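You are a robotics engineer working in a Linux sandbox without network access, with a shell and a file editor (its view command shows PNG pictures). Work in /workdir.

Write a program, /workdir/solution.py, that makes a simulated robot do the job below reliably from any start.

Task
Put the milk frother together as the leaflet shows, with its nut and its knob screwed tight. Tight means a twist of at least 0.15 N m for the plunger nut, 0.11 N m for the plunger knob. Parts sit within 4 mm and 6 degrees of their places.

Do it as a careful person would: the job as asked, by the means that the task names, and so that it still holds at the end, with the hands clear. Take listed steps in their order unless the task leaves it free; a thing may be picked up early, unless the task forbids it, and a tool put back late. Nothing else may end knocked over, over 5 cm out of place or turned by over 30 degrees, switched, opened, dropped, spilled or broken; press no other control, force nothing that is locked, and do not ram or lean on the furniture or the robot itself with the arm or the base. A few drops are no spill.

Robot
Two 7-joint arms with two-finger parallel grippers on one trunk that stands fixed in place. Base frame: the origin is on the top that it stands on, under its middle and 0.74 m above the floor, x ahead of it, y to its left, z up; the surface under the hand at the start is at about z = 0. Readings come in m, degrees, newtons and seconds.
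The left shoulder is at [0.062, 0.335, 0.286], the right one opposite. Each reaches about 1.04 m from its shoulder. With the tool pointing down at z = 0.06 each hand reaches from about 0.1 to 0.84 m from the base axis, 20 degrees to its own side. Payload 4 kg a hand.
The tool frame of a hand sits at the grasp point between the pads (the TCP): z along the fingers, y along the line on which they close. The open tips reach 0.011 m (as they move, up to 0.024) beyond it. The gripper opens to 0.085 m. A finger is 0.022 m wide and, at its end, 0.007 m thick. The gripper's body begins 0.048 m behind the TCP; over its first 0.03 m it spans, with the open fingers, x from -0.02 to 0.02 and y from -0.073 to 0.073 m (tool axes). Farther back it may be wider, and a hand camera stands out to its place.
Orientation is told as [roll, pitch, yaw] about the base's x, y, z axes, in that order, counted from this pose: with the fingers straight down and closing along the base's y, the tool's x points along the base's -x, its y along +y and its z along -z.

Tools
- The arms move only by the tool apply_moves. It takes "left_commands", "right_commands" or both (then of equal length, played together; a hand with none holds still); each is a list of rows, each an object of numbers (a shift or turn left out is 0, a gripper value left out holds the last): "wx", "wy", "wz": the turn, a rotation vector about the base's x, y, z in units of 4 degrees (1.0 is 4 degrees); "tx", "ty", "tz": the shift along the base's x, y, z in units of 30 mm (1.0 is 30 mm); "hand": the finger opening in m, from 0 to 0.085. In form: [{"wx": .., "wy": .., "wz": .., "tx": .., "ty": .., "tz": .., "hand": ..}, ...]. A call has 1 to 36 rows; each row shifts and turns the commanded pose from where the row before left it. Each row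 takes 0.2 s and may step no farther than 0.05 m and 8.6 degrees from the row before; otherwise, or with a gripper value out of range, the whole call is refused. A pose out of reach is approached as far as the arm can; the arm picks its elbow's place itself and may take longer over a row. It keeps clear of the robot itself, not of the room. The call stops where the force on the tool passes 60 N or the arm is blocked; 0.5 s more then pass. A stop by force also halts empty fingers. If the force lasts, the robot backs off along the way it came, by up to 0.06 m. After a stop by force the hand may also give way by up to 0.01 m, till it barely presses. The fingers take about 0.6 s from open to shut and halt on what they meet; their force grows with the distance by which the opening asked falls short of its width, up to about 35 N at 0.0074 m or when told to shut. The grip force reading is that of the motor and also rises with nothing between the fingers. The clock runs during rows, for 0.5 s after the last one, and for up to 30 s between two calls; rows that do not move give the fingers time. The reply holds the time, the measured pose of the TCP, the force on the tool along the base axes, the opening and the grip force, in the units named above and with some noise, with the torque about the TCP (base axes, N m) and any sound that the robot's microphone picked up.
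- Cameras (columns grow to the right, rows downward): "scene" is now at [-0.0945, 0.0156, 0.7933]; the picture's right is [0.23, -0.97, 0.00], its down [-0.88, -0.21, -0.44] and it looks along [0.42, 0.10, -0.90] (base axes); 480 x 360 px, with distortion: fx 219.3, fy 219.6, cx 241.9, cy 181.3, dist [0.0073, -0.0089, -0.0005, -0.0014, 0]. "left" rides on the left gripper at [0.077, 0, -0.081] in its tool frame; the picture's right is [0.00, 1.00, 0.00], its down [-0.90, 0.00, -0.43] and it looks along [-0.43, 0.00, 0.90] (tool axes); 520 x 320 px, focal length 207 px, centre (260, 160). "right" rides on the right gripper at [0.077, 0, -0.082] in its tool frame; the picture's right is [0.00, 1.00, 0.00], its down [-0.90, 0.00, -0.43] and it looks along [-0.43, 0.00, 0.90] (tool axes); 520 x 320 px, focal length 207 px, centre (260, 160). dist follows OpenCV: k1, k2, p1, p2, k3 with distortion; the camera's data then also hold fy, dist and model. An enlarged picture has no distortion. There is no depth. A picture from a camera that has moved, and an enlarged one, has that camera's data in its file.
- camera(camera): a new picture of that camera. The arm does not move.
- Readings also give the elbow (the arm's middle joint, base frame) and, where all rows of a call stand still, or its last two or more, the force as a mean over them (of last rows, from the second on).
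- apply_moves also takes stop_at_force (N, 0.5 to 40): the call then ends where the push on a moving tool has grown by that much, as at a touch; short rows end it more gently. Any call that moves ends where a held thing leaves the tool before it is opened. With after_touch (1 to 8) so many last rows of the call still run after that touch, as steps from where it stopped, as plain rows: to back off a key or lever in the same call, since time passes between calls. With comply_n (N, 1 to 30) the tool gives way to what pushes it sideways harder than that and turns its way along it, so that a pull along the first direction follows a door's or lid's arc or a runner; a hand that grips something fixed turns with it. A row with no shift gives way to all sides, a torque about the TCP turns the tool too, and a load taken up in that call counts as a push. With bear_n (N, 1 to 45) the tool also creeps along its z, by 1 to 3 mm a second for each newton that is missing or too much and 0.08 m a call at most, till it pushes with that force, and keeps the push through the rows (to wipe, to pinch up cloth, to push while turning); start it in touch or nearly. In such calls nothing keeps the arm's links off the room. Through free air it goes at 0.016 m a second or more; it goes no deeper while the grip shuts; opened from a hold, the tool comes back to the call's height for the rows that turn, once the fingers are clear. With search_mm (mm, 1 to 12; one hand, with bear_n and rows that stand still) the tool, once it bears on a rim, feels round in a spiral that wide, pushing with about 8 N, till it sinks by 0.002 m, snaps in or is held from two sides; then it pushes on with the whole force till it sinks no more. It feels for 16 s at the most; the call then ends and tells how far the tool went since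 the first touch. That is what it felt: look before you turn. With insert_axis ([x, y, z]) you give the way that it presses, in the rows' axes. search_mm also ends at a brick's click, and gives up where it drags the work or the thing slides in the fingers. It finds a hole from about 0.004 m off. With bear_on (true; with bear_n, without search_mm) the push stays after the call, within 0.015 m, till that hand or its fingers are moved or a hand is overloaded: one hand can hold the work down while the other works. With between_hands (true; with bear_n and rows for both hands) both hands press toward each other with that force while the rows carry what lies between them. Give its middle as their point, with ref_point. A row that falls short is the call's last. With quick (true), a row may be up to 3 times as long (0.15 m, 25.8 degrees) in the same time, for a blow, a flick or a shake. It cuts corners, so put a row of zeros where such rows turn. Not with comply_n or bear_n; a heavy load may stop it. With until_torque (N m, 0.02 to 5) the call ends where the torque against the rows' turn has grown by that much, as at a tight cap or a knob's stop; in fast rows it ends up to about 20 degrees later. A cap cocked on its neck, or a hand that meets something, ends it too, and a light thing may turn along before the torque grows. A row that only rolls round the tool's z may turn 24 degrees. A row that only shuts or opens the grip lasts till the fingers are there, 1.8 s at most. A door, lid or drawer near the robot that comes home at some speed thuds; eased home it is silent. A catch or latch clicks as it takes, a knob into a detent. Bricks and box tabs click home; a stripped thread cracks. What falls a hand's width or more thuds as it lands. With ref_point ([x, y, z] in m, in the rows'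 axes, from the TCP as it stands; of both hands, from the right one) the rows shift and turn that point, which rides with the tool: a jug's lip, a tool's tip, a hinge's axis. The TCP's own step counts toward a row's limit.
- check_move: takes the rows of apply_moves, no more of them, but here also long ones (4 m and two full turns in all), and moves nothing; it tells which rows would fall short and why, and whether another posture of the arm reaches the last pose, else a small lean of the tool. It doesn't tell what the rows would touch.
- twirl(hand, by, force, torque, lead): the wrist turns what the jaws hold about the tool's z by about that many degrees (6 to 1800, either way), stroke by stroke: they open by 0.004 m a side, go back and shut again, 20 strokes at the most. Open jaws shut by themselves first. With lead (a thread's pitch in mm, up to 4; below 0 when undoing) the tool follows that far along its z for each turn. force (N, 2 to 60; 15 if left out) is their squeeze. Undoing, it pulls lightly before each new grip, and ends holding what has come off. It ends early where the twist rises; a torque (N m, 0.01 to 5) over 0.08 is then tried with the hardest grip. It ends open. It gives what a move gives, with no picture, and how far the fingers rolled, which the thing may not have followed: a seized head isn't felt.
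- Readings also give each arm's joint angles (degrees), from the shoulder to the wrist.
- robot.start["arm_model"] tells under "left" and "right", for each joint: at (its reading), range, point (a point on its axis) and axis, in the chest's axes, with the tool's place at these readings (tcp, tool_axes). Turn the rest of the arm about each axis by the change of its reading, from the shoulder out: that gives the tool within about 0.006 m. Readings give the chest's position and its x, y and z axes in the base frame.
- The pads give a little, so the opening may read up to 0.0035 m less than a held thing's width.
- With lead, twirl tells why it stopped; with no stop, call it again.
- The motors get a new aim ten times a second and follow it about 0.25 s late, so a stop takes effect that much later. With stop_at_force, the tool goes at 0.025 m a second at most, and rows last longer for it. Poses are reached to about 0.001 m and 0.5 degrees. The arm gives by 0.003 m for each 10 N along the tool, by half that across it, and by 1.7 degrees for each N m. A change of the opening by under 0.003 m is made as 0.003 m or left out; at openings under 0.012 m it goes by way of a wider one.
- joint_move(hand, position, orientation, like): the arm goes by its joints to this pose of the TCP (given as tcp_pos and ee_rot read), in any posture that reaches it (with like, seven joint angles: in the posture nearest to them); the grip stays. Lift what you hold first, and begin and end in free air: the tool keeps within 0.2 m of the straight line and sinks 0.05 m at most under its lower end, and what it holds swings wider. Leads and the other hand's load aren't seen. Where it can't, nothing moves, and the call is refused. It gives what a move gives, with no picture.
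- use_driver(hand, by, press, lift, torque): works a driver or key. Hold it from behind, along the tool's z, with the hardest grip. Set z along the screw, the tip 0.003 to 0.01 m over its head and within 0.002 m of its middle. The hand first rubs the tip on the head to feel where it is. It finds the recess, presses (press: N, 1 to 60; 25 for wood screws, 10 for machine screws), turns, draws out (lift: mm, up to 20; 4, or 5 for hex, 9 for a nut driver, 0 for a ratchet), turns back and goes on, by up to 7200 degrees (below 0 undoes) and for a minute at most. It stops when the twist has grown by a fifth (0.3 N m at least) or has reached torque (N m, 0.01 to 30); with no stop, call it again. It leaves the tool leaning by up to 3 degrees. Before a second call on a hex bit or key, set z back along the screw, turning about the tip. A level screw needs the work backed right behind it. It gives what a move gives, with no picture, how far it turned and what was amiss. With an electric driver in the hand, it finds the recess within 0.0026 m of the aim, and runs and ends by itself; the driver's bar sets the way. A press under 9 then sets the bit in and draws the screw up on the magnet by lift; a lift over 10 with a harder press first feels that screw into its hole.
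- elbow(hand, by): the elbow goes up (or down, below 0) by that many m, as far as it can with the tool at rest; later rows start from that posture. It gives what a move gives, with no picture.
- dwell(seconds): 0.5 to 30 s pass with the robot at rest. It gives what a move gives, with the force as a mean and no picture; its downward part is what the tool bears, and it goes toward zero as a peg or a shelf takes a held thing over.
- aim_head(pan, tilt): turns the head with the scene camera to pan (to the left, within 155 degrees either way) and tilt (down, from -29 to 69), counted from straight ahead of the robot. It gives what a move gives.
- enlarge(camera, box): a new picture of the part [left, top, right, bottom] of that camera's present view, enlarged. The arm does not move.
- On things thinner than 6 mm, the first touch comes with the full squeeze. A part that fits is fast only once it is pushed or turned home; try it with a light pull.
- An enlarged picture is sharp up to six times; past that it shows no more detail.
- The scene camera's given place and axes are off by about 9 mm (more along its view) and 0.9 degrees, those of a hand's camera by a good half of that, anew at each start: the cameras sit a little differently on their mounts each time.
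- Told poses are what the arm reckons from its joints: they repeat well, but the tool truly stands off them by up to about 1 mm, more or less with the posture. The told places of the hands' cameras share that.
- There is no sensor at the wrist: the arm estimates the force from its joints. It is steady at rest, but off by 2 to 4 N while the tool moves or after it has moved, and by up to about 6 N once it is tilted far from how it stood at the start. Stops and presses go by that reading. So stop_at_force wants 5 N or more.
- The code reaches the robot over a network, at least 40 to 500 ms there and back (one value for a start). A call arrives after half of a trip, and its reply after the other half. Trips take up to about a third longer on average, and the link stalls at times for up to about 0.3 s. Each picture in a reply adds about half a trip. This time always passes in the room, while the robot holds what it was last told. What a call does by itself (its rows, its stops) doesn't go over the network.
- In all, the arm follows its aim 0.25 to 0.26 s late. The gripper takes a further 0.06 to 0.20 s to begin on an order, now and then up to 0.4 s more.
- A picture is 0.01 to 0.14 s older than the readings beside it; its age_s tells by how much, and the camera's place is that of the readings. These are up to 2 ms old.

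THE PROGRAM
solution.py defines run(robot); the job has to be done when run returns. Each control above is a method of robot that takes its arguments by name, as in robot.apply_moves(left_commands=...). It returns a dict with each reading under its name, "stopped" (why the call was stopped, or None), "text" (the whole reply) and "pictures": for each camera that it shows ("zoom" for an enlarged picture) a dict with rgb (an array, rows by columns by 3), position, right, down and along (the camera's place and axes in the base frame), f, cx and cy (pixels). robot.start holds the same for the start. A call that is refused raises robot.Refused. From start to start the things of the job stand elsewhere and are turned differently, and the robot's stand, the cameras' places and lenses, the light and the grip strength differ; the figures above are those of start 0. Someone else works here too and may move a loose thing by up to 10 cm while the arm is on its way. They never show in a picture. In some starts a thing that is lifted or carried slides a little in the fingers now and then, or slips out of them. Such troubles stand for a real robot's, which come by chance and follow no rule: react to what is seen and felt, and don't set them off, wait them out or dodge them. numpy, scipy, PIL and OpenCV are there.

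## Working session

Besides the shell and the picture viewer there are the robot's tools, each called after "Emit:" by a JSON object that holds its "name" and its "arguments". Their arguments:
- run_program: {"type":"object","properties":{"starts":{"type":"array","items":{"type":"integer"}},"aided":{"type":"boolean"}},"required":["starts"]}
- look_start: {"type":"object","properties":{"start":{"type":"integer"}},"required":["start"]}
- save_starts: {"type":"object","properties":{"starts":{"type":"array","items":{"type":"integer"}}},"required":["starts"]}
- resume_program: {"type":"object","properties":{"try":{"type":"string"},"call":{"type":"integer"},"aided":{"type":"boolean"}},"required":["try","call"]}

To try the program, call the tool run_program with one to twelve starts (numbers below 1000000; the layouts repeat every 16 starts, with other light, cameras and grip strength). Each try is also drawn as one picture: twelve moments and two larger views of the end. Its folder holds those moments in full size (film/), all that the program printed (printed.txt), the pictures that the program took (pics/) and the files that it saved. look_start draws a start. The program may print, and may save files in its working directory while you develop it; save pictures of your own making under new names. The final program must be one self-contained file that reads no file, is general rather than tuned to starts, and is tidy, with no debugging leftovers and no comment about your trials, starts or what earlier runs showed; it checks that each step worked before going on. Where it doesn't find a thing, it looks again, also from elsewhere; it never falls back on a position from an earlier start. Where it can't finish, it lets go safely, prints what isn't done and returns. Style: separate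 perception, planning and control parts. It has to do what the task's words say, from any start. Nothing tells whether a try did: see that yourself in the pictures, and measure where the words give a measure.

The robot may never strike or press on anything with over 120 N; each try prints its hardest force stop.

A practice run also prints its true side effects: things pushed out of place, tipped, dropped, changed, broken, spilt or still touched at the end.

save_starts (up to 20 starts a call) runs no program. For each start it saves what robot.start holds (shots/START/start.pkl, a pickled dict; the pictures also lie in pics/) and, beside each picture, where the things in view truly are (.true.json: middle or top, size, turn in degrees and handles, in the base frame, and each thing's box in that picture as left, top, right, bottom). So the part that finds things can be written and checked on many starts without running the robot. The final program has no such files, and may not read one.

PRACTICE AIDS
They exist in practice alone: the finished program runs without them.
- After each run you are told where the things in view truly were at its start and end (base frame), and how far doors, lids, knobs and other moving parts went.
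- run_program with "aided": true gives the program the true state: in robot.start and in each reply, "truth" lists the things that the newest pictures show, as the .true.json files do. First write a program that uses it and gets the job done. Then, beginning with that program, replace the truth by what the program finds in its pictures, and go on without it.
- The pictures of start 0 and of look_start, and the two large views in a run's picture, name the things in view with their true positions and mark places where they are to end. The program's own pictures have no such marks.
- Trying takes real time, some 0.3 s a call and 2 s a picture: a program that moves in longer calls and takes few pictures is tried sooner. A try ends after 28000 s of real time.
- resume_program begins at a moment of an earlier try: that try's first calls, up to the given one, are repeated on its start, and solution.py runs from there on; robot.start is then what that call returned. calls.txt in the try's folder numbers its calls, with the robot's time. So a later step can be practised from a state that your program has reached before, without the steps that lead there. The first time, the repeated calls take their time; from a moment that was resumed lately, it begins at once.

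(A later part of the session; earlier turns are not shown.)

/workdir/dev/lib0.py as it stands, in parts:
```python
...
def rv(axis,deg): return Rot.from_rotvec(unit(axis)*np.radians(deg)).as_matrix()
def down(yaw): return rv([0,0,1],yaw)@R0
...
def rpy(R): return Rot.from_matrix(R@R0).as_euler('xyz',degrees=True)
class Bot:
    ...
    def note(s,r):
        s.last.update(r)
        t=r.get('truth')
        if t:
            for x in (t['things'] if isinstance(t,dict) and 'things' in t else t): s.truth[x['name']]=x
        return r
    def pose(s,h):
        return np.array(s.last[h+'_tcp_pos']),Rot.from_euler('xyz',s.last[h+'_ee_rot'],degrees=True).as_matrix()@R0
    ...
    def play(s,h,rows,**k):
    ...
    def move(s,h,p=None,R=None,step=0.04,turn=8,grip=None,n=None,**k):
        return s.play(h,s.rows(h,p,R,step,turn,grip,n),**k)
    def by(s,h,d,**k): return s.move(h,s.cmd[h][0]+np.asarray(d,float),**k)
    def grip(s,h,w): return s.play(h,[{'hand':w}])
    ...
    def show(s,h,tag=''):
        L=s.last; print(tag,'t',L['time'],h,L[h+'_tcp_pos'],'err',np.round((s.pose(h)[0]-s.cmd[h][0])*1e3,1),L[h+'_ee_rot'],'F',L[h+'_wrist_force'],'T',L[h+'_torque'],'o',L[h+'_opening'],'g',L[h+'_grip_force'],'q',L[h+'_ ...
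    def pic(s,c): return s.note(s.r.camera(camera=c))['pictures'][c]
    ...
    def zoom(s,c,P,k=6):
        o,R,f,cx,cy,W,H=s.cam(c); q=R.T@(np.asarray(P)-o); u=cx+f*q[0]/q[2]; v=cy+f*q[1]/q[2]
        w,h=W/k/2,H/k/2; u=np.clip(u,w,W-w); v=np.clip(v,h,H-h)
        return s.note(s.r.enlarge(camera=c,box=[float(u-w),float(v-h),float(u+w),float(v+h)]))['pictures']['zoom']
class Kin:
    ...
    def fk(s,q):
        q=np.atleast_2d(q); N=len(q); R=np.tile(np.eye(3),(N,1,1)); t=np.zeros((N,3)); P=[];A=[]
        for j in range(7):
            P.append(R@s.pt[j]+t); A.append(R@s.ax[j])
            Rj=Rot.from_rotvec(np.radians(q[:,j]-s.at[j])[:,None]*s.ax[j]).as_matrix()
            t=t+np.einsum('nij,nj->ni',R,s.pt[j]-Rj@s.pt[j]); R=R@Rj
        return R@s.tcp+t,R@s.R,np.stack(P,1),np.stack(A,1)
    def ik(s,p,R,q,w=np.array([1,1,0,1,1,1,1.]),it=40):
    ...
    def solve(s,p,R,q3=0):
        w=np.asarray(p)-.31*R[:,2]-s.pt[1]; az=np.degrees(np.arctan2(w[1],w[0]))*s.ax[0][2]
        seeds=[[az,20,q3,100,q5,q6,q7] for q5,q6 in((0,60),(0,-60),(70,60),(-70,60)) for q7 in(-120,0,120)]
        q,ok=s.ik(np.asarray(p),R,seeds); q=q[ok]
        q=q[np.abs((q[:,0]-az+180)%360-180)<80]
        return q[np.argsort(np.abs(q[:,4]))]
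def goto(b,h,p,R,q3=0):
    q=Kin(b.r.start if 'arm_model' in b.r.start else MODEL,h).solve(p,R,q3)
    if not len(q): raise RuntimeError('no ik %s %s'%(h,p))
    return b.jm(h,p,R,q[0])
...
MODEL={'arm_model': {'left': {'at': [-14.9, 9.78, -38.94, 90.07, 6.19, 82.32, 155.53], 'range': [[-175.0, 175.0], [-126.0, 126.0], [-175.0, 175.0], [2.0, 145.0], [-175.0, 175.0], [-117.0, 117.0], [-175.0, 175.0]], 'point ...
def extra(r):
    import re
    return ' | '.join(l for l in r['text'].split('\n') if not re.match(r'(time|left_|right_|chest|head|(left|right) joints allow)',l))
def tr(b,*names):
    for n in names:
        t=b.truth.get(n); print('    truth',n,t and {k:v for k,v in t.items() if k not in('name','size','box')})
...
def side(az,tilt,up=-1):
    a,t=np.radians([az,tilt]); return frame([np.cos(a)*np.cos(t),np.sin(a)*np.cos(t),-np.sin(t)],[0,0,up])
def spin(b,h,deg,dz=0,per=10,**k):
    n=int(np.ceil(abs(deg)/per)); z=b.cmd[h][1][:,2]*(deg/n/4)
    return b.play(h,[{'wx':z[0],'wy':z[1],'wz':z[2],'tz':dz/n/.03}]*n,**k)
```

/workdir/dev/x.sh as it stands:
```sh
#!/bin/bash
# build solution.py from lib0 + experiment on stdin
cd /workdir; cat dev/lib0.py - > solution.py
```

```bash
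cd /workdir; cat runs/011*/printed.txt | cut -c1-250 | head -28
```

```text
fingers rolled: -720.0 | strokes: 5
 t 234.4 left [0.3169, 0.1489, 0.245] err [0. 0. 0.] [0.1, -0.5, -120.2] F [0.3, 0.6, 0.1] T [0.04, 0.03, -0.01] o 0.0127 g 0.0 q [27.6, 5.4, -7.5, 113.3, 0.3, 61.3, -95.0]
 t 234.4 right [0.3078, 0.1391, 0.157] err [0.  0.9 3. ] [0.2, -58.0, 49.8] F [0.1, 1.0, -1.7] T [-0.16, -0.09, -0.02] o 0.026 g 23.7 q [55.0, 37.6, -24.6, 137.3, -34.3, -58.7, -160.6]
    truth plunger {'centre': [0.317, 0.148, 0.176], 'yaw': 99.0, 'tilt': 0, 'foot_top_z': [0.101, 0.251]}
    truth plunger nut {'centre': [0.316, 0.148, 0.148], 'yaw': -131.0, 'tilt': 0, 'foot_top_z': [0.141, 0.155]}
    truth fine sieve {'centre': [0.316, 0.148, 0.132], 'yaw': -85.0, 'tilt': 0, 'foot_top_z': [0.127, 0.138]}
fingers rolled: -720.0 | strokes: 5
 t 303.1 left [0.3159, 0.1503, 0.2484] err [0. 0. 0.] [0.2, -0.6, -120.5] F [-0.3, 0.5, -1.4] T [0.05, -0.04, 0.1] o 0.0127 g 0.1 q [25.3, 4.9, -9.7, 113.1, 0.3, 61.8, -94.5]
 t 303.1 right [0.3076, 0.1406, 0.1606] err [-0.2  2.4  6.6] [0.0, -58.2, 50.0] F [-2.0, 1.5, -1.9] T [-0.08, -0.21, -0.13] o 0.026 g 23.3 q [55.2, 37.1, -24.7, 137.1, -34.8, -58.3, -160.2]
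    truth plunger {'centre': [0.316, 0.15, 0.182], 'yaw': 98.0, 'tilt': 0, 'foot_top_z': [0.106, 0.257]}
    truth plunger nut {'centre': [0.316, 0.15, 0.152], 'yaw': -131.0, 'tilt': 0, 'foot_top_z': [0.145, 0.159]}
    truth fine sieve {'centre': [0.316, 0.15, 0.138], 'yaw': -86.0, 'tilt': 0, 'foot_top_z': [0.132, 0.144]}
fingers rolled: -720.0 | strokes: 5
 t 372.6 left [0.315, 0.1505, 0.2521] err [0. 0. 0.] [0.3, -0.5, -120.8] F [0.4, 1.5, -1.8] T [-0.02, 0.15, 0.1] o 0.0127 g 0.1 q [24.2, 4.6, -11.0, 112.8, 0.4, 62.4, -94.5]
 t 372.6 right [0.3074, 0.142, 0.1647] err [-0.4  3.8 10.7] [0.0, -58.2, 50.0] F [-1.5, 1.8, -2.2] T [-0.26, -0.19, -0.28] o 0.026 g 23.7 q [55.1, 36.4, -24.9, 136.8, -35.4, -57.4, -159.6]
    truth plunger {'centre': [0.316, 0.151, 0.187], 'yaw': -156.0, 'tilt': 0, 'foot_top_z': [0.111, 0.262]}
    truth plunger nut {'centre': [0.316, 0.151, 0.156], 'yaw': -131.0, 'tilt': 0, 'foot_top_z': [0.149, 0.163]}
    truth fine sieve {'centre': [0.316, 0.151, 0.143], 'yaw': 18.0, 'tilt': 0, 'foot_top_z': [0.137, 0.149]}
fingers rolled: -200.0 | strokes: 2
 t 394.4 left [0.3152, 0.1496, 0.2523] err [0. 0. 0.] [0.0, -0.9, -100.7] F [0.0, 0.8, 1.2] T [-0.09, 0.04, -0.09] o 0.0127 g 0.1 q [25.1, 4.5, -9.8, 112.7, 0.0, 62.4, -114.1]
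 t 394.4 right [0.3072, 0.1421, 0.1654] err [-0.6  3.9 11.4] [0.0, -58.2, 50.0] F [-1.1, 1.4, -1.3] T [-0.31, -0.03, -0.09] o 0.026 g 23.7 q [55.1, 36.2, -24.9, 136.7, -35.5, -57.1, -159.5]
    truth plunger {'centre': [0.316, 0.151, 0.188], 'yaw': -155.0, 'tilt': 0, 'foot_top_z': [0.113, 0.263]}
    truth plunger nut {'centre': [0.316, 0.151, 0.157], 'yaw': -131.0, 'tilt': 0, 'foot_top_z': [0.15, 0.164]}
    truth fine sieve {'centre': [0.316, 0.151, 0.144], 'yaw': 18.0, 'tilt': 0, 'foot_top_z': [0.139, 0.15]}
 t 395.9 left [0.3152, 0.1496, 0.2522] err [ 0.   0.  -0.1] [0.1, -0.9, -100.7] F [0.3, 0.8, 1.0] T [-0.09, 0.05, -0.09] o 0.0056 g 22.5 q [25.1, 4.5, -9.8, 112.8, 0.0, 62.4, -114.1]
 t 395.9 right [0.3073, 0.1422, 0.1656] err [-0.5  4.  11.6] [0.1, -58.2, 49.9] F [0.4, 0.8, -0.7] T [-0.21, 0.03, 0.05] o 0.026 g 23.0 q [55.1, 36.1, -24.9, 136.7, -35.5, -57.1, -159.6]
 t 396.8 left [0.3153, 0.1498, 0.2522] err [ 0.1  0.2 -0.1] [0.2, -0.9, -92.8] F [1.5, 1.4, 0.2] T [-0.18, 0.22, 0.08] o 0.0056 g 22.3 q [25.6, 4.3, -9.4, 113.0, 0.0, 62.1, -122.1]
 t 396.8 right [0.3072, 0.1421, 0.1656] err [-0.6  3.9 11.6] [0.1, -58.2, 49.9] F [0.2, 0.6, -0.7] T [-0.17, 0.02, 0.09] o 0.026 g 24.0 q [55.0, 36.2, -24.9, 136.8, -35.3, -57.3, -159.6]
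```

```bash
cd /workdir; python3 - <<'E'
exec(open('/workdir/dev/lib0.py').read())
k=Kin(MODEL,'left')
for az in (-50,-20,10,40,60):
  for up in (1,-1):
    R=side(az,40,up)
    q=k.solve(np.array([.44,.27,.054])-.012*R[:,2],R,0)
    print(az,up,np.round(q[:1]), np.round(k.fk(q[:1])[2][0,[3,5]],2).tolist() if len(q) else '')
E
dev/x.sh <<'E'
def run(robot):
    b=Bot(robot); A,B='left','right'; b.note(robot.dwell(seconds=.5)); b.cmd={h:b.pose(h) for h in(A,B)}
    N=np.array([.3158,.148,.146]); J=N*[1,1,0]
    for i in range(7):
        b.grip(A,.016); spin(b,A,160-b.last[A+'_joint angles'][6],dz=-.0003 if i else 0,per=12); b.grip(A,0); b.show(A)
        spin(b,A,-320,dz=.0009,per=12); b.show(A); b.show(B); b.zoom(B,N,4); tr(b,'plunger','plunger nut')
    b.grip(B,.05); b.by(B,-.05*b.cmd[B][1][:,2]); b.by(B,[-0.02,-.06,.1]); b.by(B,[0,-.1,0])
    z=b.pose(A)[0][2]-b.truth['plunger']['foot_top_z'][0]+.014
    b.move(A,J+[0,0,z+.004],step=.01); b.show(A)
    for i in range(11):
        b.play(A,[{'tz':-.002/.03},{},{}]); b.show(A)
    b.grip(A,.03); b.move(A,J+[0,0,.22]); b.pic(A); tr(b,'plunger','plunger nut')
E
```

```text
-50 1 [[-30.  47.   0. 142.  73. -52.  12.]] [[0.32, 0.49, 0.57], [0.28, 0.46, 0.26]]
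-50 -1 [[ -30.   47.    0.  142.   73.  -52. -168.]] [[0.32, 0.49, 0.57], [0.28, 0.46, 0.26]]
-20 1 [] 
-20 -1 [] 
10 1 [] 
10 -1 [] 
40 1 [[ 49.  47.   0. 136. -86. -50.  -4.]] [[0.27, 0.1, 0.57], [0.25, 0.11, 0.26]]
40 -1 [[ 49.  47.   0. 136.  94.  50.  -4.]] [[0.27, 0.1, 0.57], [0.25, 0.11, 0.26]]
60 1 [[  47.   48.    0.  121.   65.   54. -166.]] [[0.28, 0.11, 0.57], [0.32, 0.06, 0.26]]
60 -1 [[ 47.  48.   0. 121.  65.  54.  14.]] [[0.28, 0.11, 0.57], [0.32, 0.06, 0.26]]
```

Emit:
{"name": "resume_program", "arguments": {"try": "runs/010_start4", "call": 96, "aided": true}}

```text
start 4: the program ran to its end; ended at 297 s after 55 calls; force stops 0; side effects: none; picture: runs/012_start4/film.png
truly, at the start (base frame, m): frother jug middle [0.329, 0.135, 0.063], turned -135.0 degrees; plunger middle [0.419, 0.179, 0.085], turned -135.0 degrees; coarse sieve middle [0.483, 0.243, 0.016], turned -135.0 degrees; fine sieve middle [0.437, 0.322, 0.016], turned 56.0 degrees; sieve spacer middle [0.365, 0.294, 0.016], turned 131.0 degrees; frother lid middle [0.275, 0.032, 0.024], turned -101.0 degrees; plunger nut middle [0.24, -0.062, 0.017], turned -123.0 degrees; plunger knob middle [0.137, -0.082, 0.013], turned 140.0 degrees; frother leaflet middle [0.514, -0.048, 0.133], turned -141.0 degrees; green board middle [0.315, 0.148, 0.005], turned -135.0 degrees
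truly, at the end (base frame, m): frother jug middle [0.329, 0.135, 0.063], turned -135.0 degrees; plunger middle [0.316, 0.149, 0.089], turned -156.0 degrees; coarse sieve middle [0.316, 0.149, 0.024], turned 164.0 degrees; fine sieve middle [0.316, 0.149, 0.045], turned 1.0 degrees; sieve spacer middle [0.316, 0.149, 0.034], turned 54.0 degrees; frother lid middle [0.275, 0.032, 0.024], turned -101.0 degrees; plunger nut middle [0.316, 0.149, 0.058], turned -131.0 degrees; plunger knob middle [0.137, -0.082, 0.013], turned 140.0 degrees; green board middle [0.315, 0.148, 0.005], turned -135.0 degrees; frother leaflet middle [0.514, -0.048, 0.133], turned -141.0 degrees
ruth plunger nut {'centre': [0.316, 0.147, 0.144], 'yaw': -130.0, 'tilt': 0, 'foot_top_z': [0.137, 0.152]}
 t 279.1 left [0.3158, 0.1493, 0.1555] err [-0.   1.3 -3.9] [-0.1, 0.4, 6.0] F [1.0, 0.3, 0.4] T [0.07, 0.3, 0.09] o 0.0056 g 22.5 q [91.7, 57.7, 106.1, 124.8, -54.6, 83.9, -150.3]
 t 280.5 left [0.3158, 0.1492, 0.1555] err [-0.   1.2 -1.9] [-0.1, 0.4, 6.0] F [0.1, 0.4, 5.7] T [0.07, 0.32, 0.09] o 0.0056 g 22.2 q [91.7, 57.6, 106.1, 124.8, -54.7, 83.9, -150.3]
 t 281.8 left [0.3159, 0.1492, 0.1555] err [0.1 1.2 0.1] [-0.1, 0.4, 6.0] F [-1.1, 0.6, 10.8] T [0.08, 0.35, 0.08] o 0.0056 g 22.2 q [91.7, 57.6, 106.0, 124.8, -54.7, 83.9, -150.2]
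 t 283.1 left [0.3161, 0.1491, 0.1553] err [0.3 1.1 1.9] [-0.1, 0.4, 6.0] F [-2.0, 0.9, 15.6] T [0.08, 0.36, 0.09] o 0.0056 g 22.1 q [91.7, 57.6, 106.0, 124.8, -54.7, 83.8, -150.2]
 t 284.4 left [0.3164, 0.149, 0.1533] err [0.6 1.  1.9] [-0.1, 0.2, 6.0] F [-0.5, 1.5, 14.9] T [0.22, 0.23, -0.06] o 0.0056 g 23.0 q [91.7, 57.8, 105.9, 125.1, -55.0, 83.6, -150.1]
 t 285.8 left [0.3167, 0.1489, 0.1514] err [0.9 0.9 2. ] [-0.1, 0.2, 6.0] F [-0.8, 1.3, 15.8] T [0.27, 0.14, 0.01] o 0.0056 g 22.8 q [91.6, 58.0, 105.6, 125.2, -55.3, 83.4, -150.0]
 t 287.1 left [0.3167, 0.149, 0.1489] err [0.9 1.  1.5] [-0.1, 0.2, 6.1] F [-1.9, 2.2, 15.2] T [0.11, 0.0, 0.01] o 0.0056 g 22.4 q [91.4, 58.2, 105.3, 125.5, -55.7, 83.2, -149.8]
 t 288.4 left [0.3171, 0.149, 0.1476] err [1.3 1.  2.2] [-0.2, 0.2, 6.0] F [1.0, -0.7, 16.3] T [0.26, 0.2, -0.05] o 0.0056 g 21.9 q [91.3, 58.2, 105.1, 125.7, -55.9, 83.0, -149.6]
 t 289.7 left [0.3168, 0.1491, 0.1451] err [1.  1.1 1.7] [-0.2, 0.2, 6.0] F [-0.5, 0.8, 15.2] T [-0.04, 0.08, 0.03] o 0.0056 g 22.0 q [91.2, 58.4, 104.8, 125.9, -56.3, 82.7, -149.4]
 t 291.1 left [0.3169, 0.149, 0.1439] err [1.1 1.  2.5] [-0.2, 0.2, 6.0] F [-1.3, 1.1, 15.7] T [-0.05, -0.05, 0.05] o 0.0056 g 22.3 q [91.1, 58.5, 104.6, 126.0, -56.5, 82.6, -149.2]
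 t 292.4 left [0.3172, 0.149, 0.1415] err [1.4 1.  2.1] [-0.2, 0.2, 5.9] F [0.2, -1.3, 13.8] T [0.21, 0.21, -0.02] o 0.0056 g 22.2 q [91.0, 58.7, 104.3, 126.2, -56.8, 82.4, -149.0]
 t 293.7 left [0.3172, 0.1491, 0.1392] err [1.4 1.1 1.8] [-0.2, 0.2, 5.9] F [-0.2, -0.3, 15.1] T [0.22, 0.14, 0.04] o 0.0056 g 22.1 q [90.8, 58.9, 104.0, 126.4, -57.1, 82.2, -148.9]
    truth plunger {'centre': [0.316, 0.149, 0.089], 'yaw': -156.0, 'tilt': 0, 'foot_top_z': [0.014, 0.164]}
    truth plunger nut {'centre': [0.316, 0.149, 0.058], 'yaw': -131.0, 'tilt': 0, 'foot_top_z': [0.051, 0.065]}
```

```bash
cd /workdir; cat runs/012*/printed.txt | cut -c1-200 | head -35; tail -1 runs/012*/calls.txt
```

```text
 t 174.2 left [0.3162, 0.1479, 0.2419] err [-0.1  0.7  0.2] [-0.3, 0.3, -14.3] F [0.9, 0.4, 3.3] T [0.02, 0.14, 0.03] o 0.0056 g 22.3 q [14.3, 6.7, -22.7, 113.0, 2.5, 61.0, 156.2]
 t 180.5 left [0.3166, 0.148, 0.2425] err [ 0.3  0.8 -0.1] [-0.4, 0.1, -54.4] F [-1.3, 1.1, 0.6] T [-0.09, -0.05, -0.02] o 0.0056 g 23.1 q [102.9, 14.5, 82.8, 115.1, -16.3, 64.3, -138.6]
 t 180.5 right [0.3079, 0.1378, 0.1535] err [ 0.2 -0.6 -0.7] [-0.1, -57.9, 49.9] F [-1.5, 1.9, 0.7] T [-0.32, -0.09, -0.38] o 0.026 g 23.7 q [55.3, 38.3, -24.4, 137.5, -34.3, -59.4, -160.9]
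    truth plunger {'centre': [0.317, 0.147, 0.171], 'yaw': 49.0, 'tilt': 0, 'foot_top_z': [0.096, 0.246]}
    truth plunger nut {'centre': [0.317, 0.147, 0.144], 'yaw': -131.0, 'tilt': 0, 'foot_top_z': [0.137, 0.152]}
 t 189.1 left [0.3164, 0.1482, 0.2422] err [ 0.1  1.  -0.1] [-0.3, 0.5, 7.0] F [-0.8, 0.7, 1.7] T [-0.04, -0.19, -0.09] o 0.0056 g 22.2 q [5.3, 7.5, -32.5, 112.7, 3.9, 61.2, 133.5]
 t 195.2 left [0.3166, 0.1481, 0.2425] err [ 0.3  0.9 -0.7] [-0.5, 0.4, -32.9] F [-0.7, 0.8, 3.4] T [-0.02, -0.06, -0.07] o 0.0056 g 22.3 q [104.5, 23.1, 93.4, 115.0, -25.2, 69.0, -148.2]
 t 195.2 right [0.3078, 0.1377, 0.1531] err [ 0.1 -0.7 -1.1] [0.0, -57.9, 49.9] F [0.6, 1.3, -0.3] T [-0.29, 0.0, 0.11] o 0.026 g 23.8 q [55.2, 38.3, -24.5, 137.5, -34.1, -59.5, -161.0]
    truth plunger {'centre': [0.317, 0.147, 0.172], 'yaw': 7.0, 'tilt': 1, 'foot_top_z': [0.096, 0.247]}
    truth plunger nut {'centre': [0.317, 0.147, 0.144], 'yaw': -131.0, 'tilt': 1, 'foot_top_z': [0.137, 0.151]}
 t 203.8 left [0.3163, 0.1478, 0.2421] err [ 0.   0.6 -0.8] [-0.2, 0.7, 19.1] F [-0.7, 0.3, 1.6] T [-0.04, -0.16, -0.01] o 0.0056 g 22.6 q [15.7, 6.6, -20.7, 112.9, 1.9, 61.2, 123.7]
 t 210.0 left [0.3166, 0.1481, 0.2425] err [ 0.3  0.9 -1.3] [-0.5, 0.5, -21.1] F [-0.6, 1.0, 1.7] T [-0.13, -0.15, 0.05] o 0.0056 g 22.2 q [104.2, 26.9, 97.0, 115.1, -28.7, 71.5, -155.1]
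 t 210.0 right [0.3081, 0.1379, 0.1533] err [ 0.4 -0.5 -0.9] [-0.1, -57.9, 49.8] F [-0.7, 0.4, -0.1] T [-0.05, -0.1, -0.1] o 0.026 g 23.6 q [55.2, 38.3, -24.5, 137.5, -34.2, -59.4, -160.9]
    truth plunger {'centre': [0.317, 0.147, 0.172], 'yaw': -40.0, 'tilt': 1, 'foot_top_z': [0.097, 0.248]}
    truth plunger nut {'centre': [0.317, 0.147, 0.144], 'yaw': -131.0, 'tilt': 1, 'foot_top_z': [0.137, 0.151]}
 t 218.8 left [0.3168, 0.1479, 0.2423] err [ 0.5  0.7 -1.2] [-0.2, 0.4, 23.9] F [-0.4, 0.2, 0.9] T [-0.01, -0.15, 0.01] o 0.0056 g 22.8 q [43.2, 5.3, 9.3, 113.9, -1.5, 61.0, 122.9]
 t 224.9 left [0.317, 0.1478, 0.2424] err [ 0.7  0.6 -2. ] [-0.4, 0.4, -15.8] F [-0.3, 2.0, 2.9] T [-0.11, 0.09, -0.04] o 0.0056 g 22.7 q [99.0, 43.5, 109.5, 115.0, -40.8, 84.9, -142.2]
 t 224.9 right [0.3081, 0.1379, 0.1528] err [ 0.4 -0.5 -1.4] [-0.1, -57.9, 49.9] F [1.3, 0.6, -0.3] T [-0.04, -0.03, 0.04] o 0.026 g 24.0 q [55.2, 38.4, -24.4, 137.5, -34.2, -59.4, -160.9]
    truth plunger {'centre': [0.317, 0.147, 0.173], 'yaw': -95.0, 'tilt': 1, 'foot_top_z': [0.098, 0.248]}
    truth plunger nut {'centre': [0.317, 0.147, 0.144], 'yaw': -131.0, 'tilt': 1, 'foot_top_z': [0.137, 0.151]}
 t 233.4 left [0.3168, 0.1482, 0.2414] err [ 0.5  1.  -2.7] [-0.1, 0.7, 42.0] F [2.4, 0.5, 0.5] T [-0.32, 0.46, -0.01] o 0.0056 g 22.4 q [78.4, 6.1, 48.8, 115.0, -6.0, 61.2, 111.1]
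 t 239.6 left [0.3168, 0.1477, 0.2418] err [ 0.5  0.5 -3.2] [-0.4, 0.5, 1.7] F [1.2, -0.4, 2.5] T [-0.09, 0.26, 0.0] o 0.0056 g 21.7 q [94.6, 52.5, 116.2, 115.1, -45.5, 94.0, -150.9]
 t 239.6 right [0.3079, 0.1382, 0.153] err [ 0.2 -0.2 -1.2] [-0.2, -57.9, 50.0] F [-1.5, 2.1, 0.1] T [-0.3, -0.16, -0.15] o 0.026 g 23.5 q [55.3, 38.4, -24.5, 137.5, -34.2, -59.5, -160.9]
    truth plunger {'centre': [0.316, 0.147, 0.174], 'yaw': -139.0, 'tilt': 0, 'foot_top_z': [0.099, 0.25]}
    truth plunger nut {'centre': [0.316, 0.147, 0.144], 'yaw': -131.0, 'tilt': 0, 'foot_top_z': [0.137, 0.151]}
 t 248.4 left [0.3167, 0.1479, 0.2421] err [ 0.4  0.7 -2.6] [0.0, 0.3, 50.7] F [-0.3, 1.0, 1.3] T [-0.23, -0.16, -0.06] o 0.0056 g 22.4 q [52.1, 5.2, 19.0, 114.2, -2.3, 60.9, 97.2]
 t 254.6 left [0.317, 0.1477, 0.2424] err [ 0.7  0.5 -3.2] [-0.3, 0.6, 10.7] F [0.1, 1.2, 3.5] T [-0.09, 0.02, 0.09] o 0.0056 g 22.4 q [97.1, 47.5, 112.5, 115.0, -43.1, 88.9, -164.6]
 t 254.6 right [0.308, 0.138, 0.153] err [ 0.3 -0.4 -1.2] [-0.3, -57.9, 50.1] F [-1.7, 1.8, -0.1] T [-0.35, -0.25, -0.31] o 0.026 g 24.1 q [55.3, 38.4, -24.5, 137.5, -34.2, -59.6, -160.8]
    truth plunger {'centre': [0.317, 0.147, 0.175], 'yaw': 171.0, 'tilt': 0, 'foot_top_z': [0.1, 0.25]}
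    truth plunger nut {'centre': [0.317, 0.147, 0.144], 'yaw': -131.0, 'tilt': 0, 'foot_top_z': [0.137, 0.151]}
 t 264.1 left [0.3168, 0.1482, 0.2419] err [ 0.5  1.  -3.4] [0.0, 0.4, 46.2] F [0.7, 0.6, 0.4] T [-0.02, 0.14, 0.02] o 0.0056 g 22.7 q [75.5, 5.9, 45.2, 114.9, -5.2, 61.1, 105.9]
 t 270.2 left [0.3161, 0.1476, 0.2418] err [-0.2  0.4 -4.4] [-0.2, 0.5, 6.1] F [0.2, -0.9, 0.0] T [0.13, 0.05, -0.06] o 0.0056 g 22.5 q [95.4, 51.5, 115.5, 115.2, -45.0, 92.8, -156.4]
 t 270.2 right [0.3077, 0.1379, 0.1532] err [ 0.  -0.5 -1. ] [-0.3, -57.9, 50.1] F [0.4, 1.9, 0.8] T [-0.24, 0.04, -0.09] o 0.026 g 23.8 q [55.3, 38.3, -24.5, 137.5, -34.2, -59.5, -160.8]
    truth plunger {'centre': [0.316, 0.147, 0.175], 'yaw': -155.0, 'tilt': 0, 'foot_top_z': [0.1, 0.251]}
    truth plunger nut {'centre': [0.316, 0.147, 0.144], 'yaw': -130.0, 'tilt': 0, 'foot_top_z': [0.137, 0.152]}
151 296.8 s camera
```

```bash
cd /workdir; sed -i 's/def spin(b,h,deg,dz=0,per=10/def spin(b,h,deg,dz=0,per=8.5/' dev/lib0.py; python3 - <<'E'
exec(open('/workdir/dev/lib0.py').read())
k=Kin(MODEL,'left')
for az in (-75,-60,-45,-30):
  for dz in (0,.12):
    R=side(az,40,-1)
    q=k.solve(np.array([.47,.26,.054+dz])-.012*R[:,2],R,0)
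    print(az,dz,np.round(q[:1]), np.round(k.fk(q[:1])[2][0,[3,5]],2).tolist() if len(q) else '')
E
dev/x.sh <<'E'
def run(robot):
    b=Bot(robot); A,B='left','right'; b.note(robot.dwell(seconds=.5)); b.cmd={h:b.pose(h) for h in(A,B)}
    J=np.array([.316,.149,0]); S=np.array([.47,.26,0])
    b.by(B,[.05,-.15,.08])
    b.move(A,J+[0,0,.3]); goto(b,A,J+[0,0,.25],down(100)); b.show(A)
    b.move(A,J+[0,0,.16],step=.02); b.play(A,[{}]); b.grip(A,0)
    b.move(A,J+[0,0,.28],step=.02); b.move(A,S+[0,0,.28],step=.03); b.move(A,S+[0,0,.165],step=.02)
    b.move(A,S+[0,0,.15],step=.003,stop_at_force=6); b.by(A,[0,0,.001]); b.grip(A,.05); b.move(A,S+[0,0,.25]); b.pic(A); tr(b,'plunger','plunger nut')
    N=np.array(b.truth['plunger nut']['centre'])+[0,0,.002]; R=side(-40,40)
    b.move(A,S+[-.05,.05,.28]); goto(b,A,N-.03*R[:,2]+[0,0,.17],R); b.show(A)
    b.move(A,N-.05*R[:,2],step=.02); b.show(A); b.pic(A)
    b.move(A,N-.013*R[:,2],step=.01); b.grip(A,0); b.show(A); b.zoom(A,N,2); tr(b,'plunger','plunger nut')
    for i in range(4):
        b.play(A,[{'tz':-.002/.03},{},{}]); b.show(A)
    for i in range(7):
        p,R=b.cmd[A]; Q=rv([0,0,1],-5); b.move(A,N+Q@(p-N),Q@R,n=2); r=b.play(A,[{},{}]); b.show(A); print(extra(r)); b.zoom(A,N,2); tr(b,'plunger','plunger nut','fine sieve')
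E
```

```text
-75 0 [[-26.  48.   0. 119. -69.  54. -16.]] [[0.34, 0.47, 0.57], [0.41, 0.5, 0.26]]
-75 0.12 [[-26.  31.   0. 117. -58.  62. -36.]] [[0.25, 0.43, 0.65], [0.41, 0.5, 0.38]]
-60 0 [[-27.  47.   0. 131. -91.  50.  -3.]] [[0.33, 0.47, 0.57], [0.35, 0.47, 0.26]]
-60 0.12 [[-27.  26.   0. 128. -73.  53. -33.]] [[0.22, 0.42, 0.66], [0.35, 0.47, 0.38]]
-45 0 [[ -24.   47.    0.  142.   62.  -54. -169.]] [[0.34, 0.46, 0.57], [0.3, 0.43, 0.26]]
-45 0.12 [[-24.  21.   0. 139.  86. -46. 154.]] [[0.2, 0.4, 0.68], [0.3, 0.43, 0.38]]
-30 0 [] 
-30 0.12 [] 
```

Emit:
{"name": "resume_program", "arguments": {"try": "runs/012_start4", "call": 151, "aided": true}}

```text
start 4: the program ran to its end; ended at 373 s after 47 calls; force stops 0; side effects: fr rod is still touched; picture: runs/013_start4/film.png
truly, at the start (base frame, m): frother jug middle [0.329, 0.135, 0.063], turned -135.0 degrees; plunger middle [0.419, 0.179, 0.085], turned -135.0 degrees; coarse sieve middle [0.483, 0.243, 0.016], turned -135.0 degrees; fine sieve middle [0.437, 0.322, 0.016], turned 56.0 degrees; sieve spacer middle [0.365, 0.294, 0.016], turned 131.0 degrees; frother lid middle [0.275, 0.032, 0.024], turned -101.0 degrees; plunger nut middle [0.24, -0.062, 0.017], turned -123.0 degrees; plunger knob middle [0.137, -0.082, 0.013], turned 140.0 degrees; frother leaflet middle [0.514, -0.048, 0.133], turned -141.0 degrees; green board middle [0.315, 0.148, 0.005], turned -135.0 degrees
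truly, at the end (base frame, m): frother jug middle [0.329, 0.135, 0.063], turned -135.0 degrees; plunger middle [0.473, 0.262, 0.085], turned -157.0 degrees; coarse sieve middle [0.472, 0.262, 0.02], turned 164.0 degrees; fine sieve middle [0.472, 0.261, 0.041], turned 0.0 degrees; sieve spacer middle [0.472, 0.262, 0.03], turned 53.0 degrees; frother lid middle [0.275, 0.032, 0.024], turned -101.0 degrees; plunger nut middle [0.473, 0.262, 0.054], turned -132.0 degrees; plunger knob middle [0.137, -0.082, 0.013], turned 140.0 degrees; green board middle [0.316, 0.149, 0.005], turned -135.0 degrees; frother leaflet middle [0.514, -0.048, 0.133], turned -141.0 degrees
 F [0.2, 0.3, 14.8] T [0.13, 0.32, -0.03] o 0.0052 g 21.9 q [-67.0, 62.4, -63.4, 132.7, -62.0, -3.1, -34.2]

    truth plunger {'centre': [0.472, 0.261, 0.085], 'yaw': -155.0, 'tilt': 0, 'foot_top_z': [0.01, 0.16]}
    truth plunger nut {'centre': [0.472, 0.261, 0.054], 'yaw': -130.0, 'tilt': 0, 'foot_top_z': [0.047, 0.061]}
    truth fine sieve {'centre': [0.472, 0.261, 0.041], 'yaw': 2.0, 'tilt': 0, 'foot_top_z': [0.036, 0.047]}
 t 364.6 left [0.4694, 0.265, 0.1023] err [ 3.4 -3.6 45.9] [-0.2, -50.7, -60.3] F [-3.1, -1.0, 16.2] T [0.32, 0.09, 0.06] o 0.0052 g 21.5 q [-60.6, 53.8, -49.8, 128.8, -62.1, 14.2, -31.9]

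    truth plunger {'centre': [0.472, 0.261, 0.085], 'yaw': -155.0, 'tilt': 0, 'foot_top_z': [0.01, 0.16]}
    truth plunger nut {'centre': [0.472, 0.261, 0.054], 'yaw': -130.0, 'tilt': 0, 'foot_top_z': [0.047, 0.061]}
    truth fine sieve {'centre': [0.472, 0.261, 0.041], 'yaw': 2.0, 'tilt': 0, 'foot_top_z': [0.036, 0.047]}
 t 367.2 left [0.4699, 0.2653, 0.1021] err [ 3.1 -3.7 45.7] [-0.1, -50.3, -65.4] F [-1.4, -0.6, 12.9] T [0.15, 0.02, -0.03] o 0.0052 g 21.7 q [-55.5, 50.2, -42.2, 125.0, -54.9, 23.7, -36.6]

    truth plunger {'centre': [0.472, 0.261, 0.085], 'yaw': -156.0, 'tilt': 0, 'foot_top_z': [0.01, 0.16]}
    truth plunger nut {'centre': [0.472, 0.261, 0.054], 'yaw': -130.0, 'tilt': 0, 'foot_top_z': [0.047, 0.061]}
    truth fine sieve {'centre': [0.472, 0.261, 0.041], 'yaw': 1.0, 'tilt': 0, 'foot_top_z': [0.036, 0.047]}
 t 369.7 left [0.4703, 0.2656, 0.1018] err [ 2.7 -3.8 45.4] [-0.3, -50.2, -70.2] F [-3.5, -1.2, 14.0] T [0.15, 0.11, 0.15] o 0.0052 g 21.5 q [-52.0, 49.0, -37.6, 121.2, -49.0, 30.6, -40.0]

    truth plunger {'centre': [0.472, 0.261, 0.085], 'yaw': -156.0, 'tilt': 0, 'foot_top_z': [0.01, 0.16]}
    truth plunger nut {'centre': [0.472, 0.261, 0.054], 'yaw': -131.0, 'tilt': 0, 'foot_top_z': [0.047, 0.061]}
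    truth fine sieve {'centre': [0.472, 0.261, 0.041], 'yaw': 1.0, 'tilt': 0, 'foot_top_z': [0.036, 0.047]}
 t 372.3 left [0.4713, 0.2663, 0.1018] err [ 2.9 -3.3 45.4] [-0.4, -50.2, -75.3] F [-2.9, -0.9, 13.2] T [0.36, 0.08, -0.04] o 0.0052 g 21.8 q [-48.9, 48.9, -34.1, 116.9, -43.5, 36.9, -42.5]

    truth plunger {'centre': [0.473, 0.262, 0.085], 'yaw': -157.0, 'tilt': 0, 'foot_top_z': [0.01, 0.16]}
    truth plunger nut {'centre': [0.473, 0.262, 0.054], 'yaw': -132.0, 'tilt': 0, 'foot_top_z': [0.047, 0.061]}
    truth fine sieve {'centre': [0.472, 0.261, 0.041], 'yaw': 0.0, 'tilt': 0, 'foot_top_z': [0.036, 0.047]}
```

```bash
cd /workdir; cat runs/013*/printed.txt | cut -c1-200 | head -22; tail -1 runs/013*/calls.txt
```

```text
 t 312.9 left [0.3168, 0.1485, 0.2502] err [ 0.8 -0.5  0.2] [0.1, -0.2, 100.0] F [1.4, 1.1, 0.2] T [-0.13, 0.16, 0.03] o 0.03 g 0.0 q [37.5, 4.9, 2.6, 112.6, -0.2, 62.7, 45.3]
STOPPED stopped in row 6 (left hand): the force on the tool changed by as much as was asked; the commanded pose now lies on the row's line, as far along as the tool got
    truth plunger {'centre': [0.471, 0.26, 0.085], 'yaw': -156.0, 'tilt': 0, 'foot_top_z': [0.01, 0.16]}
    truth plunger nut {'centre': [0.471, 0.26, 0.054], 'yaw': -131.0, 'tilt': 0, 'foot_top_z': [0.047, 0.061]}
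 t 339.6 left [0.4532, 0.2748, 0.2445] err [-0.2  0.  -0.8] [-0.2, -50.1, -39.8] F [0.0, 1.1, -1.0] T [0.07, 0.07, -0.04] o 0.0504 g 0.0 q [-23.6, 7.6, 1.6, 138.2, -82.5, 44.9, -46.6]
 t 344.8 left [0.4462, 0.283, 0.1271] err [ 4.5 -1.6 39. ] [-0.6, -49.8, -39.7] F [-0.1, 0.8, 1.7] T [0.47, 0.4, -0.01] o 0.0504 g 0.0 q [-74.2, 73.4, -84.0, 144.9, -54.2, -33.9, -55.5]
 t 348.9 left [0.4677, 0.2643, 0.1046] err [ 4.3 -2.1 40.2] [-0.6, -49.7, -39.7] F [-1.3, 1.3, -0.6] T [0.18, 0.13, 0.03] o 0.0052 g 21.4 q [-67.3, 78.9, -81.8, 143.2, -48.1, -40.2, -59.2]
    truth plunger {'centre': [0.472, 0.261, 0.085], 'yaw': -155.0, 'tilt': 0, 'foot_top_z': [0.01, 0.161]}
    truth plunger nut {'centre': [0.472, 0.261, 0.054], 'yaw': -130.0, 'tilt': 0, 'foot_top_z': [0.047, 0.061]}
 t 350.6 left [0.4678, 0.2641, 0.1044] err [ 4.4 -2.3 42. ] [-0.2, -49.8, -40.2] F [-1.7, 2.0, 4.7] T [0.15, 0.19, -0.2] o 0.0052 g 21.6 q [-67.3, 79.0, -81.7, 143.3, -47.7, -40.2, -59.1]
 t 351.9 left [0.4678, 0.2641, 0.1044] err [ 4.4 -2.3 44. ] [0.0, -50.0, -40.4] F [0.0, 2.0, 9.4] T [0.15, 0.21, -0.22] o 0.0052 g 21.2 q [-67.4, 79.2, -81.7, 143.3, -47.4, -40.3, -59.1]
 t 353.2 left [0.4678, 0.2642, 0.1044] err [ 4.4 -2.2 46. ] [0.0, -50.1, -40.5] F [-2.1, 2.2, 14.4] T [0.13, 0.21, -0.23] o 0.0052 g 21.8 q [-67.5, 79.2, -81.6, 143.3, -47.3, -40.0, -58.8]
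 t 354.6 left [0.4677, 0.2642, 0.1043] err [ 4.3 -2.2 47.9] [0.1, -50.4, -40.5] F [-0.8, 3.3, 18.7] T [0.07, 0.17, -0.22] o 0.0052 g 21.9 q [-67.6, 79.6, -81.5, 143.5, -46.7, -40.3, -59.0]
 t 356.8 left [0.468, 0.2644, 0.1032] err [ 4.  -2.6 46.8] [-0.1, -50.5, -45.5] F [-0.5, -1.0, 14.6] T [0.13, 0.12, 0.04] o 0.0052 g 21.6 q [-69.6, 76.0, -77.7, 139.9, -51.1, -28.9, -50.4]

    truth plunger {'centre': [0.472, 0.261, 0.085], 'yaw': -155.0, 'tilt': 0, 'foot_top_z': [0.01, 0.16]}
    truth plunger nut {'centre': [0.472, 0.261, 0.054], 'yaw': -130.0, 'tilt': 0, 'foot_top_z': [0.047, 0.061]}
    truth fine sieve {'centre': [0.471, 0.261, 0.041], 'yaw': 2.0, 'tilt': 0, 'foot_top_z': [0.036, 0.047]}
 t 359.4 left [0.4684, 0.2646, 0.1029] err [ 3.8 -3.  46.5] [0.0, -50.6, -50.6] F [-1.1, 1.2, 13.9] T [0.2, 0.27, -0.12] o 0.0052 g 21.6 q [-69.9, 71.0, -72.7, 136.2, -57.4, -17.4, -40.8]

    truth plunger {'centre': [0.472, 0.261, 0.085], 'yaw': -155.0, 'tilt': 0, 'foot_top_z': [0.01, 0.16]}
    truth plunger nut {'centre': [0.472, 0.261, 0.054], 'yaw': -130.0, 'tilt': 0, 'foot_top_z': [0.047, 0.061]}
198 372.6 s enlarge
```

```bash
cd /workdir; cat >> dev/lib0.py <<'E'
class Dry:
    """kinematic stand-in for dry runs"""
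    def __init__(s,q,truth):
        s.k={h:Kin(MODEL,h) for h in q}; s.q={h:np.array(q[h],float) for h in q}; s.truth=truth; s.start=dict(s.rep(),**MODEL)
    def rep(s):
        d={'stopped':None,'text':'','time':0,'truth':s.truth,'pictures':{'zoom':0,'left':0,'right':0,'scene':0}}
        for h in s.q:
            p,R,_,_=s.k[h].fk(s.q[h]); d.update({h+'_tcp_pos':p[0].round(4),h+'_ee_rot':rpy(R[0]).round(2),h+'_joint angles':s.q[h].round(0),h+'_wrist_force':[0,0,0],h+'_torque':[0,0,0],h+'_opening':0,h+'_grip_force':0})
        return d
    def apply_moves(s,**k):
        for h in s.q:
            if h+'_commands' in k:
                p,R,_,_=s.k[h].fk(s.q[h]); p=p[0];R=R[0]
                for w in k[h+'_commands']:
                    p=p+.03*np.array([w.get(a,0) for a in('tx','ty','tz')]); R=Rot.from_rotvec(np.radians(4)*np.array([w.get(a,0) for a in('wx','wy','wz')])).as_matrix()@R
                    q,ok=s.k[h].ik(p,R,s.q[h],w=np.ones(7))
                    if not ok[0] or np.abs(q[0]-s.q[h]).max()>14: print('!!! LIMIT/FAST',h,q[0].round(),np.abs(q[0]-s.q[h]).max().round())
                    s.q[h]=q[0]
        return s.rep()
    def joint_move(s,hand,position,orientation,like): s.q[hand]=np.array(like); return s.rep()
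    def __getattr__(s,n): return lambda **k:s.rep()
E
dev/x.sh <<'E'
def run(robot):
    b=Bot(robot); A,B='left','right'; b.note(robot.dwell(seconds=.5)); b.cmd={h:b.pose(h) for h in(A,B)}
    J=np.array([.316,.149,0]); S=np.array([.47,.26,0])
    b.by(B,[.05,-.15,.08])
    b.move(A,J+[0,0,.3]); goto(b,A,J+[0,0,.25],down(100)); b.show(A)
    b.move(A,J+[0,0,.16],step=.02); b.play(A,[{}]); b.grip(A,0)
    b.move(A,J+[0,0,.28],step=.02); b.move(A,S+[0,0,.28],step=.03); b.move(A,S+[0,0,.165],step=.02)
    b.move(A,S+[0,0,.15],step=.003,stop_at_force=6); b.by(A,[0,0,.001]); b.grip(A,.05); b.move(A,S+[0,0,.25]); b.pic(A); tr(b,'plunger','plunger nut')
    N=np.array(b.truth['plunger nut']['centre'])+[0,0,.002]; R=side(-60,40)
    b.move(A,S+[-.05,.05,.28]); goto(b,A,N-.03*R[:,2]+[0,0,.17],R); b.show(A)
    b.move(A,N-.03*R[:,2],step=.02); b.show(A); b.pic(A)
    b.move(A,N-.013*R[:,2],step=.01); b.grip(A,0); b.show(A); b.zoom(A,N,2); tr(b,'plunger','plunger nut')
    for i in range(4):
        b.play(A,[{'tz':-.002/.03},{},{}]); b.show(A)
    for i in range(7):
        p,R=b.cmd[A]; Q=rv([0,0,1],-5); b.move(A,N+Q@(p-N),Q@R,n=2); r=b.play(A,[{},{}]); b.show(A); print(extra(r)); b.zoom(A,N,2); tr(b,'plunger','plunger nut')
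    b.by(A,[0,0,.008]); b.grip(A,.05); b.by(A,-.03*b.cmd[A][1][:,2]); b.by(A,[0,0,.17],step=.02)
    goto(b,A,S+[0,0,.28],down(100)); b.pic(A); S=np.array(b.truth['plunger']['centre'])*[1,1,0]
    b.move(A,S+[0,0,.156],step=.02); b.play(A,[{}]); b.grip(A,0)
    b.move(A,S+[0,0,.28],step=.02); b.move(A,J+[0,0,.275],step=.03)
    b.move(A,J+[0,0,.15],step=.005,stop_at_force=6); b.by(A,[0,0,.001]); b.grip(A,.045); b.move(A,J+[0,0,.22]); b.pic(A); tr(b,'plunger')
    J=np.array(b.truth['plunger']['centre'])*[1,1,0]
    C=np.array([.275,.032,0]); b.move(A,C+[0,0,.22]); b.move(A,C+[0,0,.05],step=.03); b.play(A,[{}]); b.grip(A,0); b.show(A,'lid')
    b.move(A,C+[0,0,.22],step=.03); b.zoom(A,b.pose(A)[0]+[0,0,-.02],2); b.move(A,J+[0,0,.21]); b.pic('right')
    b.move(A,J+[0,0,.13],step=.004,stop_at_force=6); b.show(A,'lid on'); b.grip(A,.05); b.move(A,J+[0,0,.22]); b.zoom(A,J+[0,0,.14],3); tr(b,'frother lid','plunger')
    C=np.array([.137,-.082,0]); b.by(B,[0,-.1,.05]); b.move(A,C+[0.04,0,.22],down(150)); b.move(A,C+[0,0,.027],step=.03); b.play(A,[{}]); b.grip(A,0); b.show(A,'knob')
    b.move(A,C+[0.04,0,.22],step=.03); b.zoom(A,b.pose(A)[0]+[0,0,-.02],3); b.move(A,J+[0,0,.21]); tr(b,'plunger knob')
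    b.move(A,J+[0,0,.2],down(-100+360)); b.show(A); b.pic(A); tr(b,'plunger knob')
E
cat > dev/dry.py <<'E'
import json
exec(open('solution.py').read())
T=json.load(open('shots/4/pics/000_scene.true.json'))['things']
for t in T:
    if t['name']=='plunger nut': t['centre']=[.47,.26,.054]
    if t['name']=='plunger': t['centre']=[.47,.26,.085]
tr=lambda *a:0
run(Dry({'left':[90.8,50,104,115,-45,90,-148.9],'right':[50,25,-25,140,-35,-50,-160]},T))
E
python3 dev/dry.py | grep . | cut -c1-50,95-200
```

```text
!!! LIMIT/FAST right [  37.   14.  -26.  145.  -22
!!! LIMIT/FAST right [  27.    8.  -26.  146.  -10
!!! LIMIT/FAST right [ 17.   2. -26. 147.  10. -29
!!! LIMIT/FAST right [ 10.  -3. -21. 146.  38. -27
 t 0 left [0.316 0.149 0.25 ] err [0. 0. 0.] [ -0.q [ 35.   5.   0. 113.  -0.  62.  45.]
 t 0 left [0.4585 0.2799 0.2453] err [-0. -0.  0.]0 g 0 q [-29.  17.   0. 124. -63.  60. -47.]
 t 0 left [0.4585 0.2799 0.0753] err [-0. -0.  0.]0 g 0 q [-31.  44.  -3. 131. -86.  48.  -6.]
 t 0 left [0.465  0.2686 0.0644] err [-0. -0.  0.]0 g 0 q [-30.  46.  -4. 131. -90.  47.  -4.]
 t 0 left [0.465  0.2686 0.0624] err [-0. -0.  0.]0 g 0 q [-30.  47.  -4. 131. -91.  47.  -3.]
 t 0 left [0.465  0.2686 0.0604] err [-0. -0.  0.]0 g 0 q [-30.  47.  -4. 131. -91.  47.  -3.]
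 t 0 left [0.465  0.2686 0.0584] err [-0. -0.  0.]0 g 0 q [-30.  47.  -4. 131. -91.  47.  -3.]
 t 0 left [0.465  0.2686 0.0564] err [-0. -0.  0.]0 g 0 q [-30.  48.  -4. 131. -91.  47.  -2.]
 t 0 left [0.4658 0.269  0.0564] err [ 0. -0.  0.]0 g 0 q [-30.  48.  -4. 127. -83.  48.  -7.]
 t 0 left [0.4666 0.2694 0.0564] err [0. 0. 0.] [  0 q [-29.  48.  -3. 123. -75.  50. -12.]
 t 0 left [0.4674 0.2696 0.0564] err [-0. -0.  0.]0 g 0 q [-28.  49.  -2. 119. -69.  52. -16.]
 t 0 left [0.4683 0.2698 0.0564] err [ 0. -0.  0.]0 g 0 q [-26.  50.  -1. 115. -63.  55. -19.]
 t 0 left [0.4691 0.2699 0.0564] err [-0. -0.  0.]0 g 0 q [-25.  51.  -0. 111. -58.  58. -21.]
 t 0 left [0.47   0.27   0.0564] err [-0.  0.  0.]0 g 0 q [-23.  52.   0. 107. -53.  61. -23.]
 t 0 left [0.4709 0.2699 0.0564] err [ 0. -0.  0.]0 g 0 q [-22.  53.   1. 103. -50.  64. -24.]
lid t 0 left [0.275 0.032 0.05 ] err [-0.  0.  0.]0 g 0 q [ 46.  33. -11. 121.  13.  27.  13.]
lid on t 0 left [0.47 0.26 0.13] err [0. 0. 0.] [  0 q [  6.  27.  -5. 107.   3.  45.  68.]
!!! LIMIT/FAST right [  8.  -9. -11. 146.  64. -30
!!! LIMIT/FAST right [  7. -13.  -0. 145.  84. -35
!!! LIMIT/FAST right [  5. -16.   8. 142.  99. -41
knob t 0 left [ 0.137 -0.082  0.027] err [-0. -0. ] o 0 g 0 q [ 74.  40.  -8. 111.  11.  29. -59.]
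 t 0 left [0.47 0.26 0.2 ] err [0. 0. 0.] [   0.  q [ 29.  22.  27. 102. -11.  58. -78.]
```

```bash
cd /workdir; sed -i 's/    b.by(B,\[.05,-.15,.08\])/    b.by(B,[.08,-.06,.12]); goto(b,B,[.33,-.22,.4],down(0))/; s/b.by(B,\[0,-.1,.05\]); //' solution.py; python3 dev/dry.py | grep '!!!'
```

```text
!!! LIMIT/FAST right [ 19.   3. -28. 130.   3. -12. 177.] 343.0
```

```bash
cd /workdir; sed -i 's/b.by(B,\[.08,-.06,.12\]); goto/b.by(B,[0.02,0,.12]); goto/' solution.py; python3 dev/dry.py | grep '!!!'
```

```text
(no output)
```

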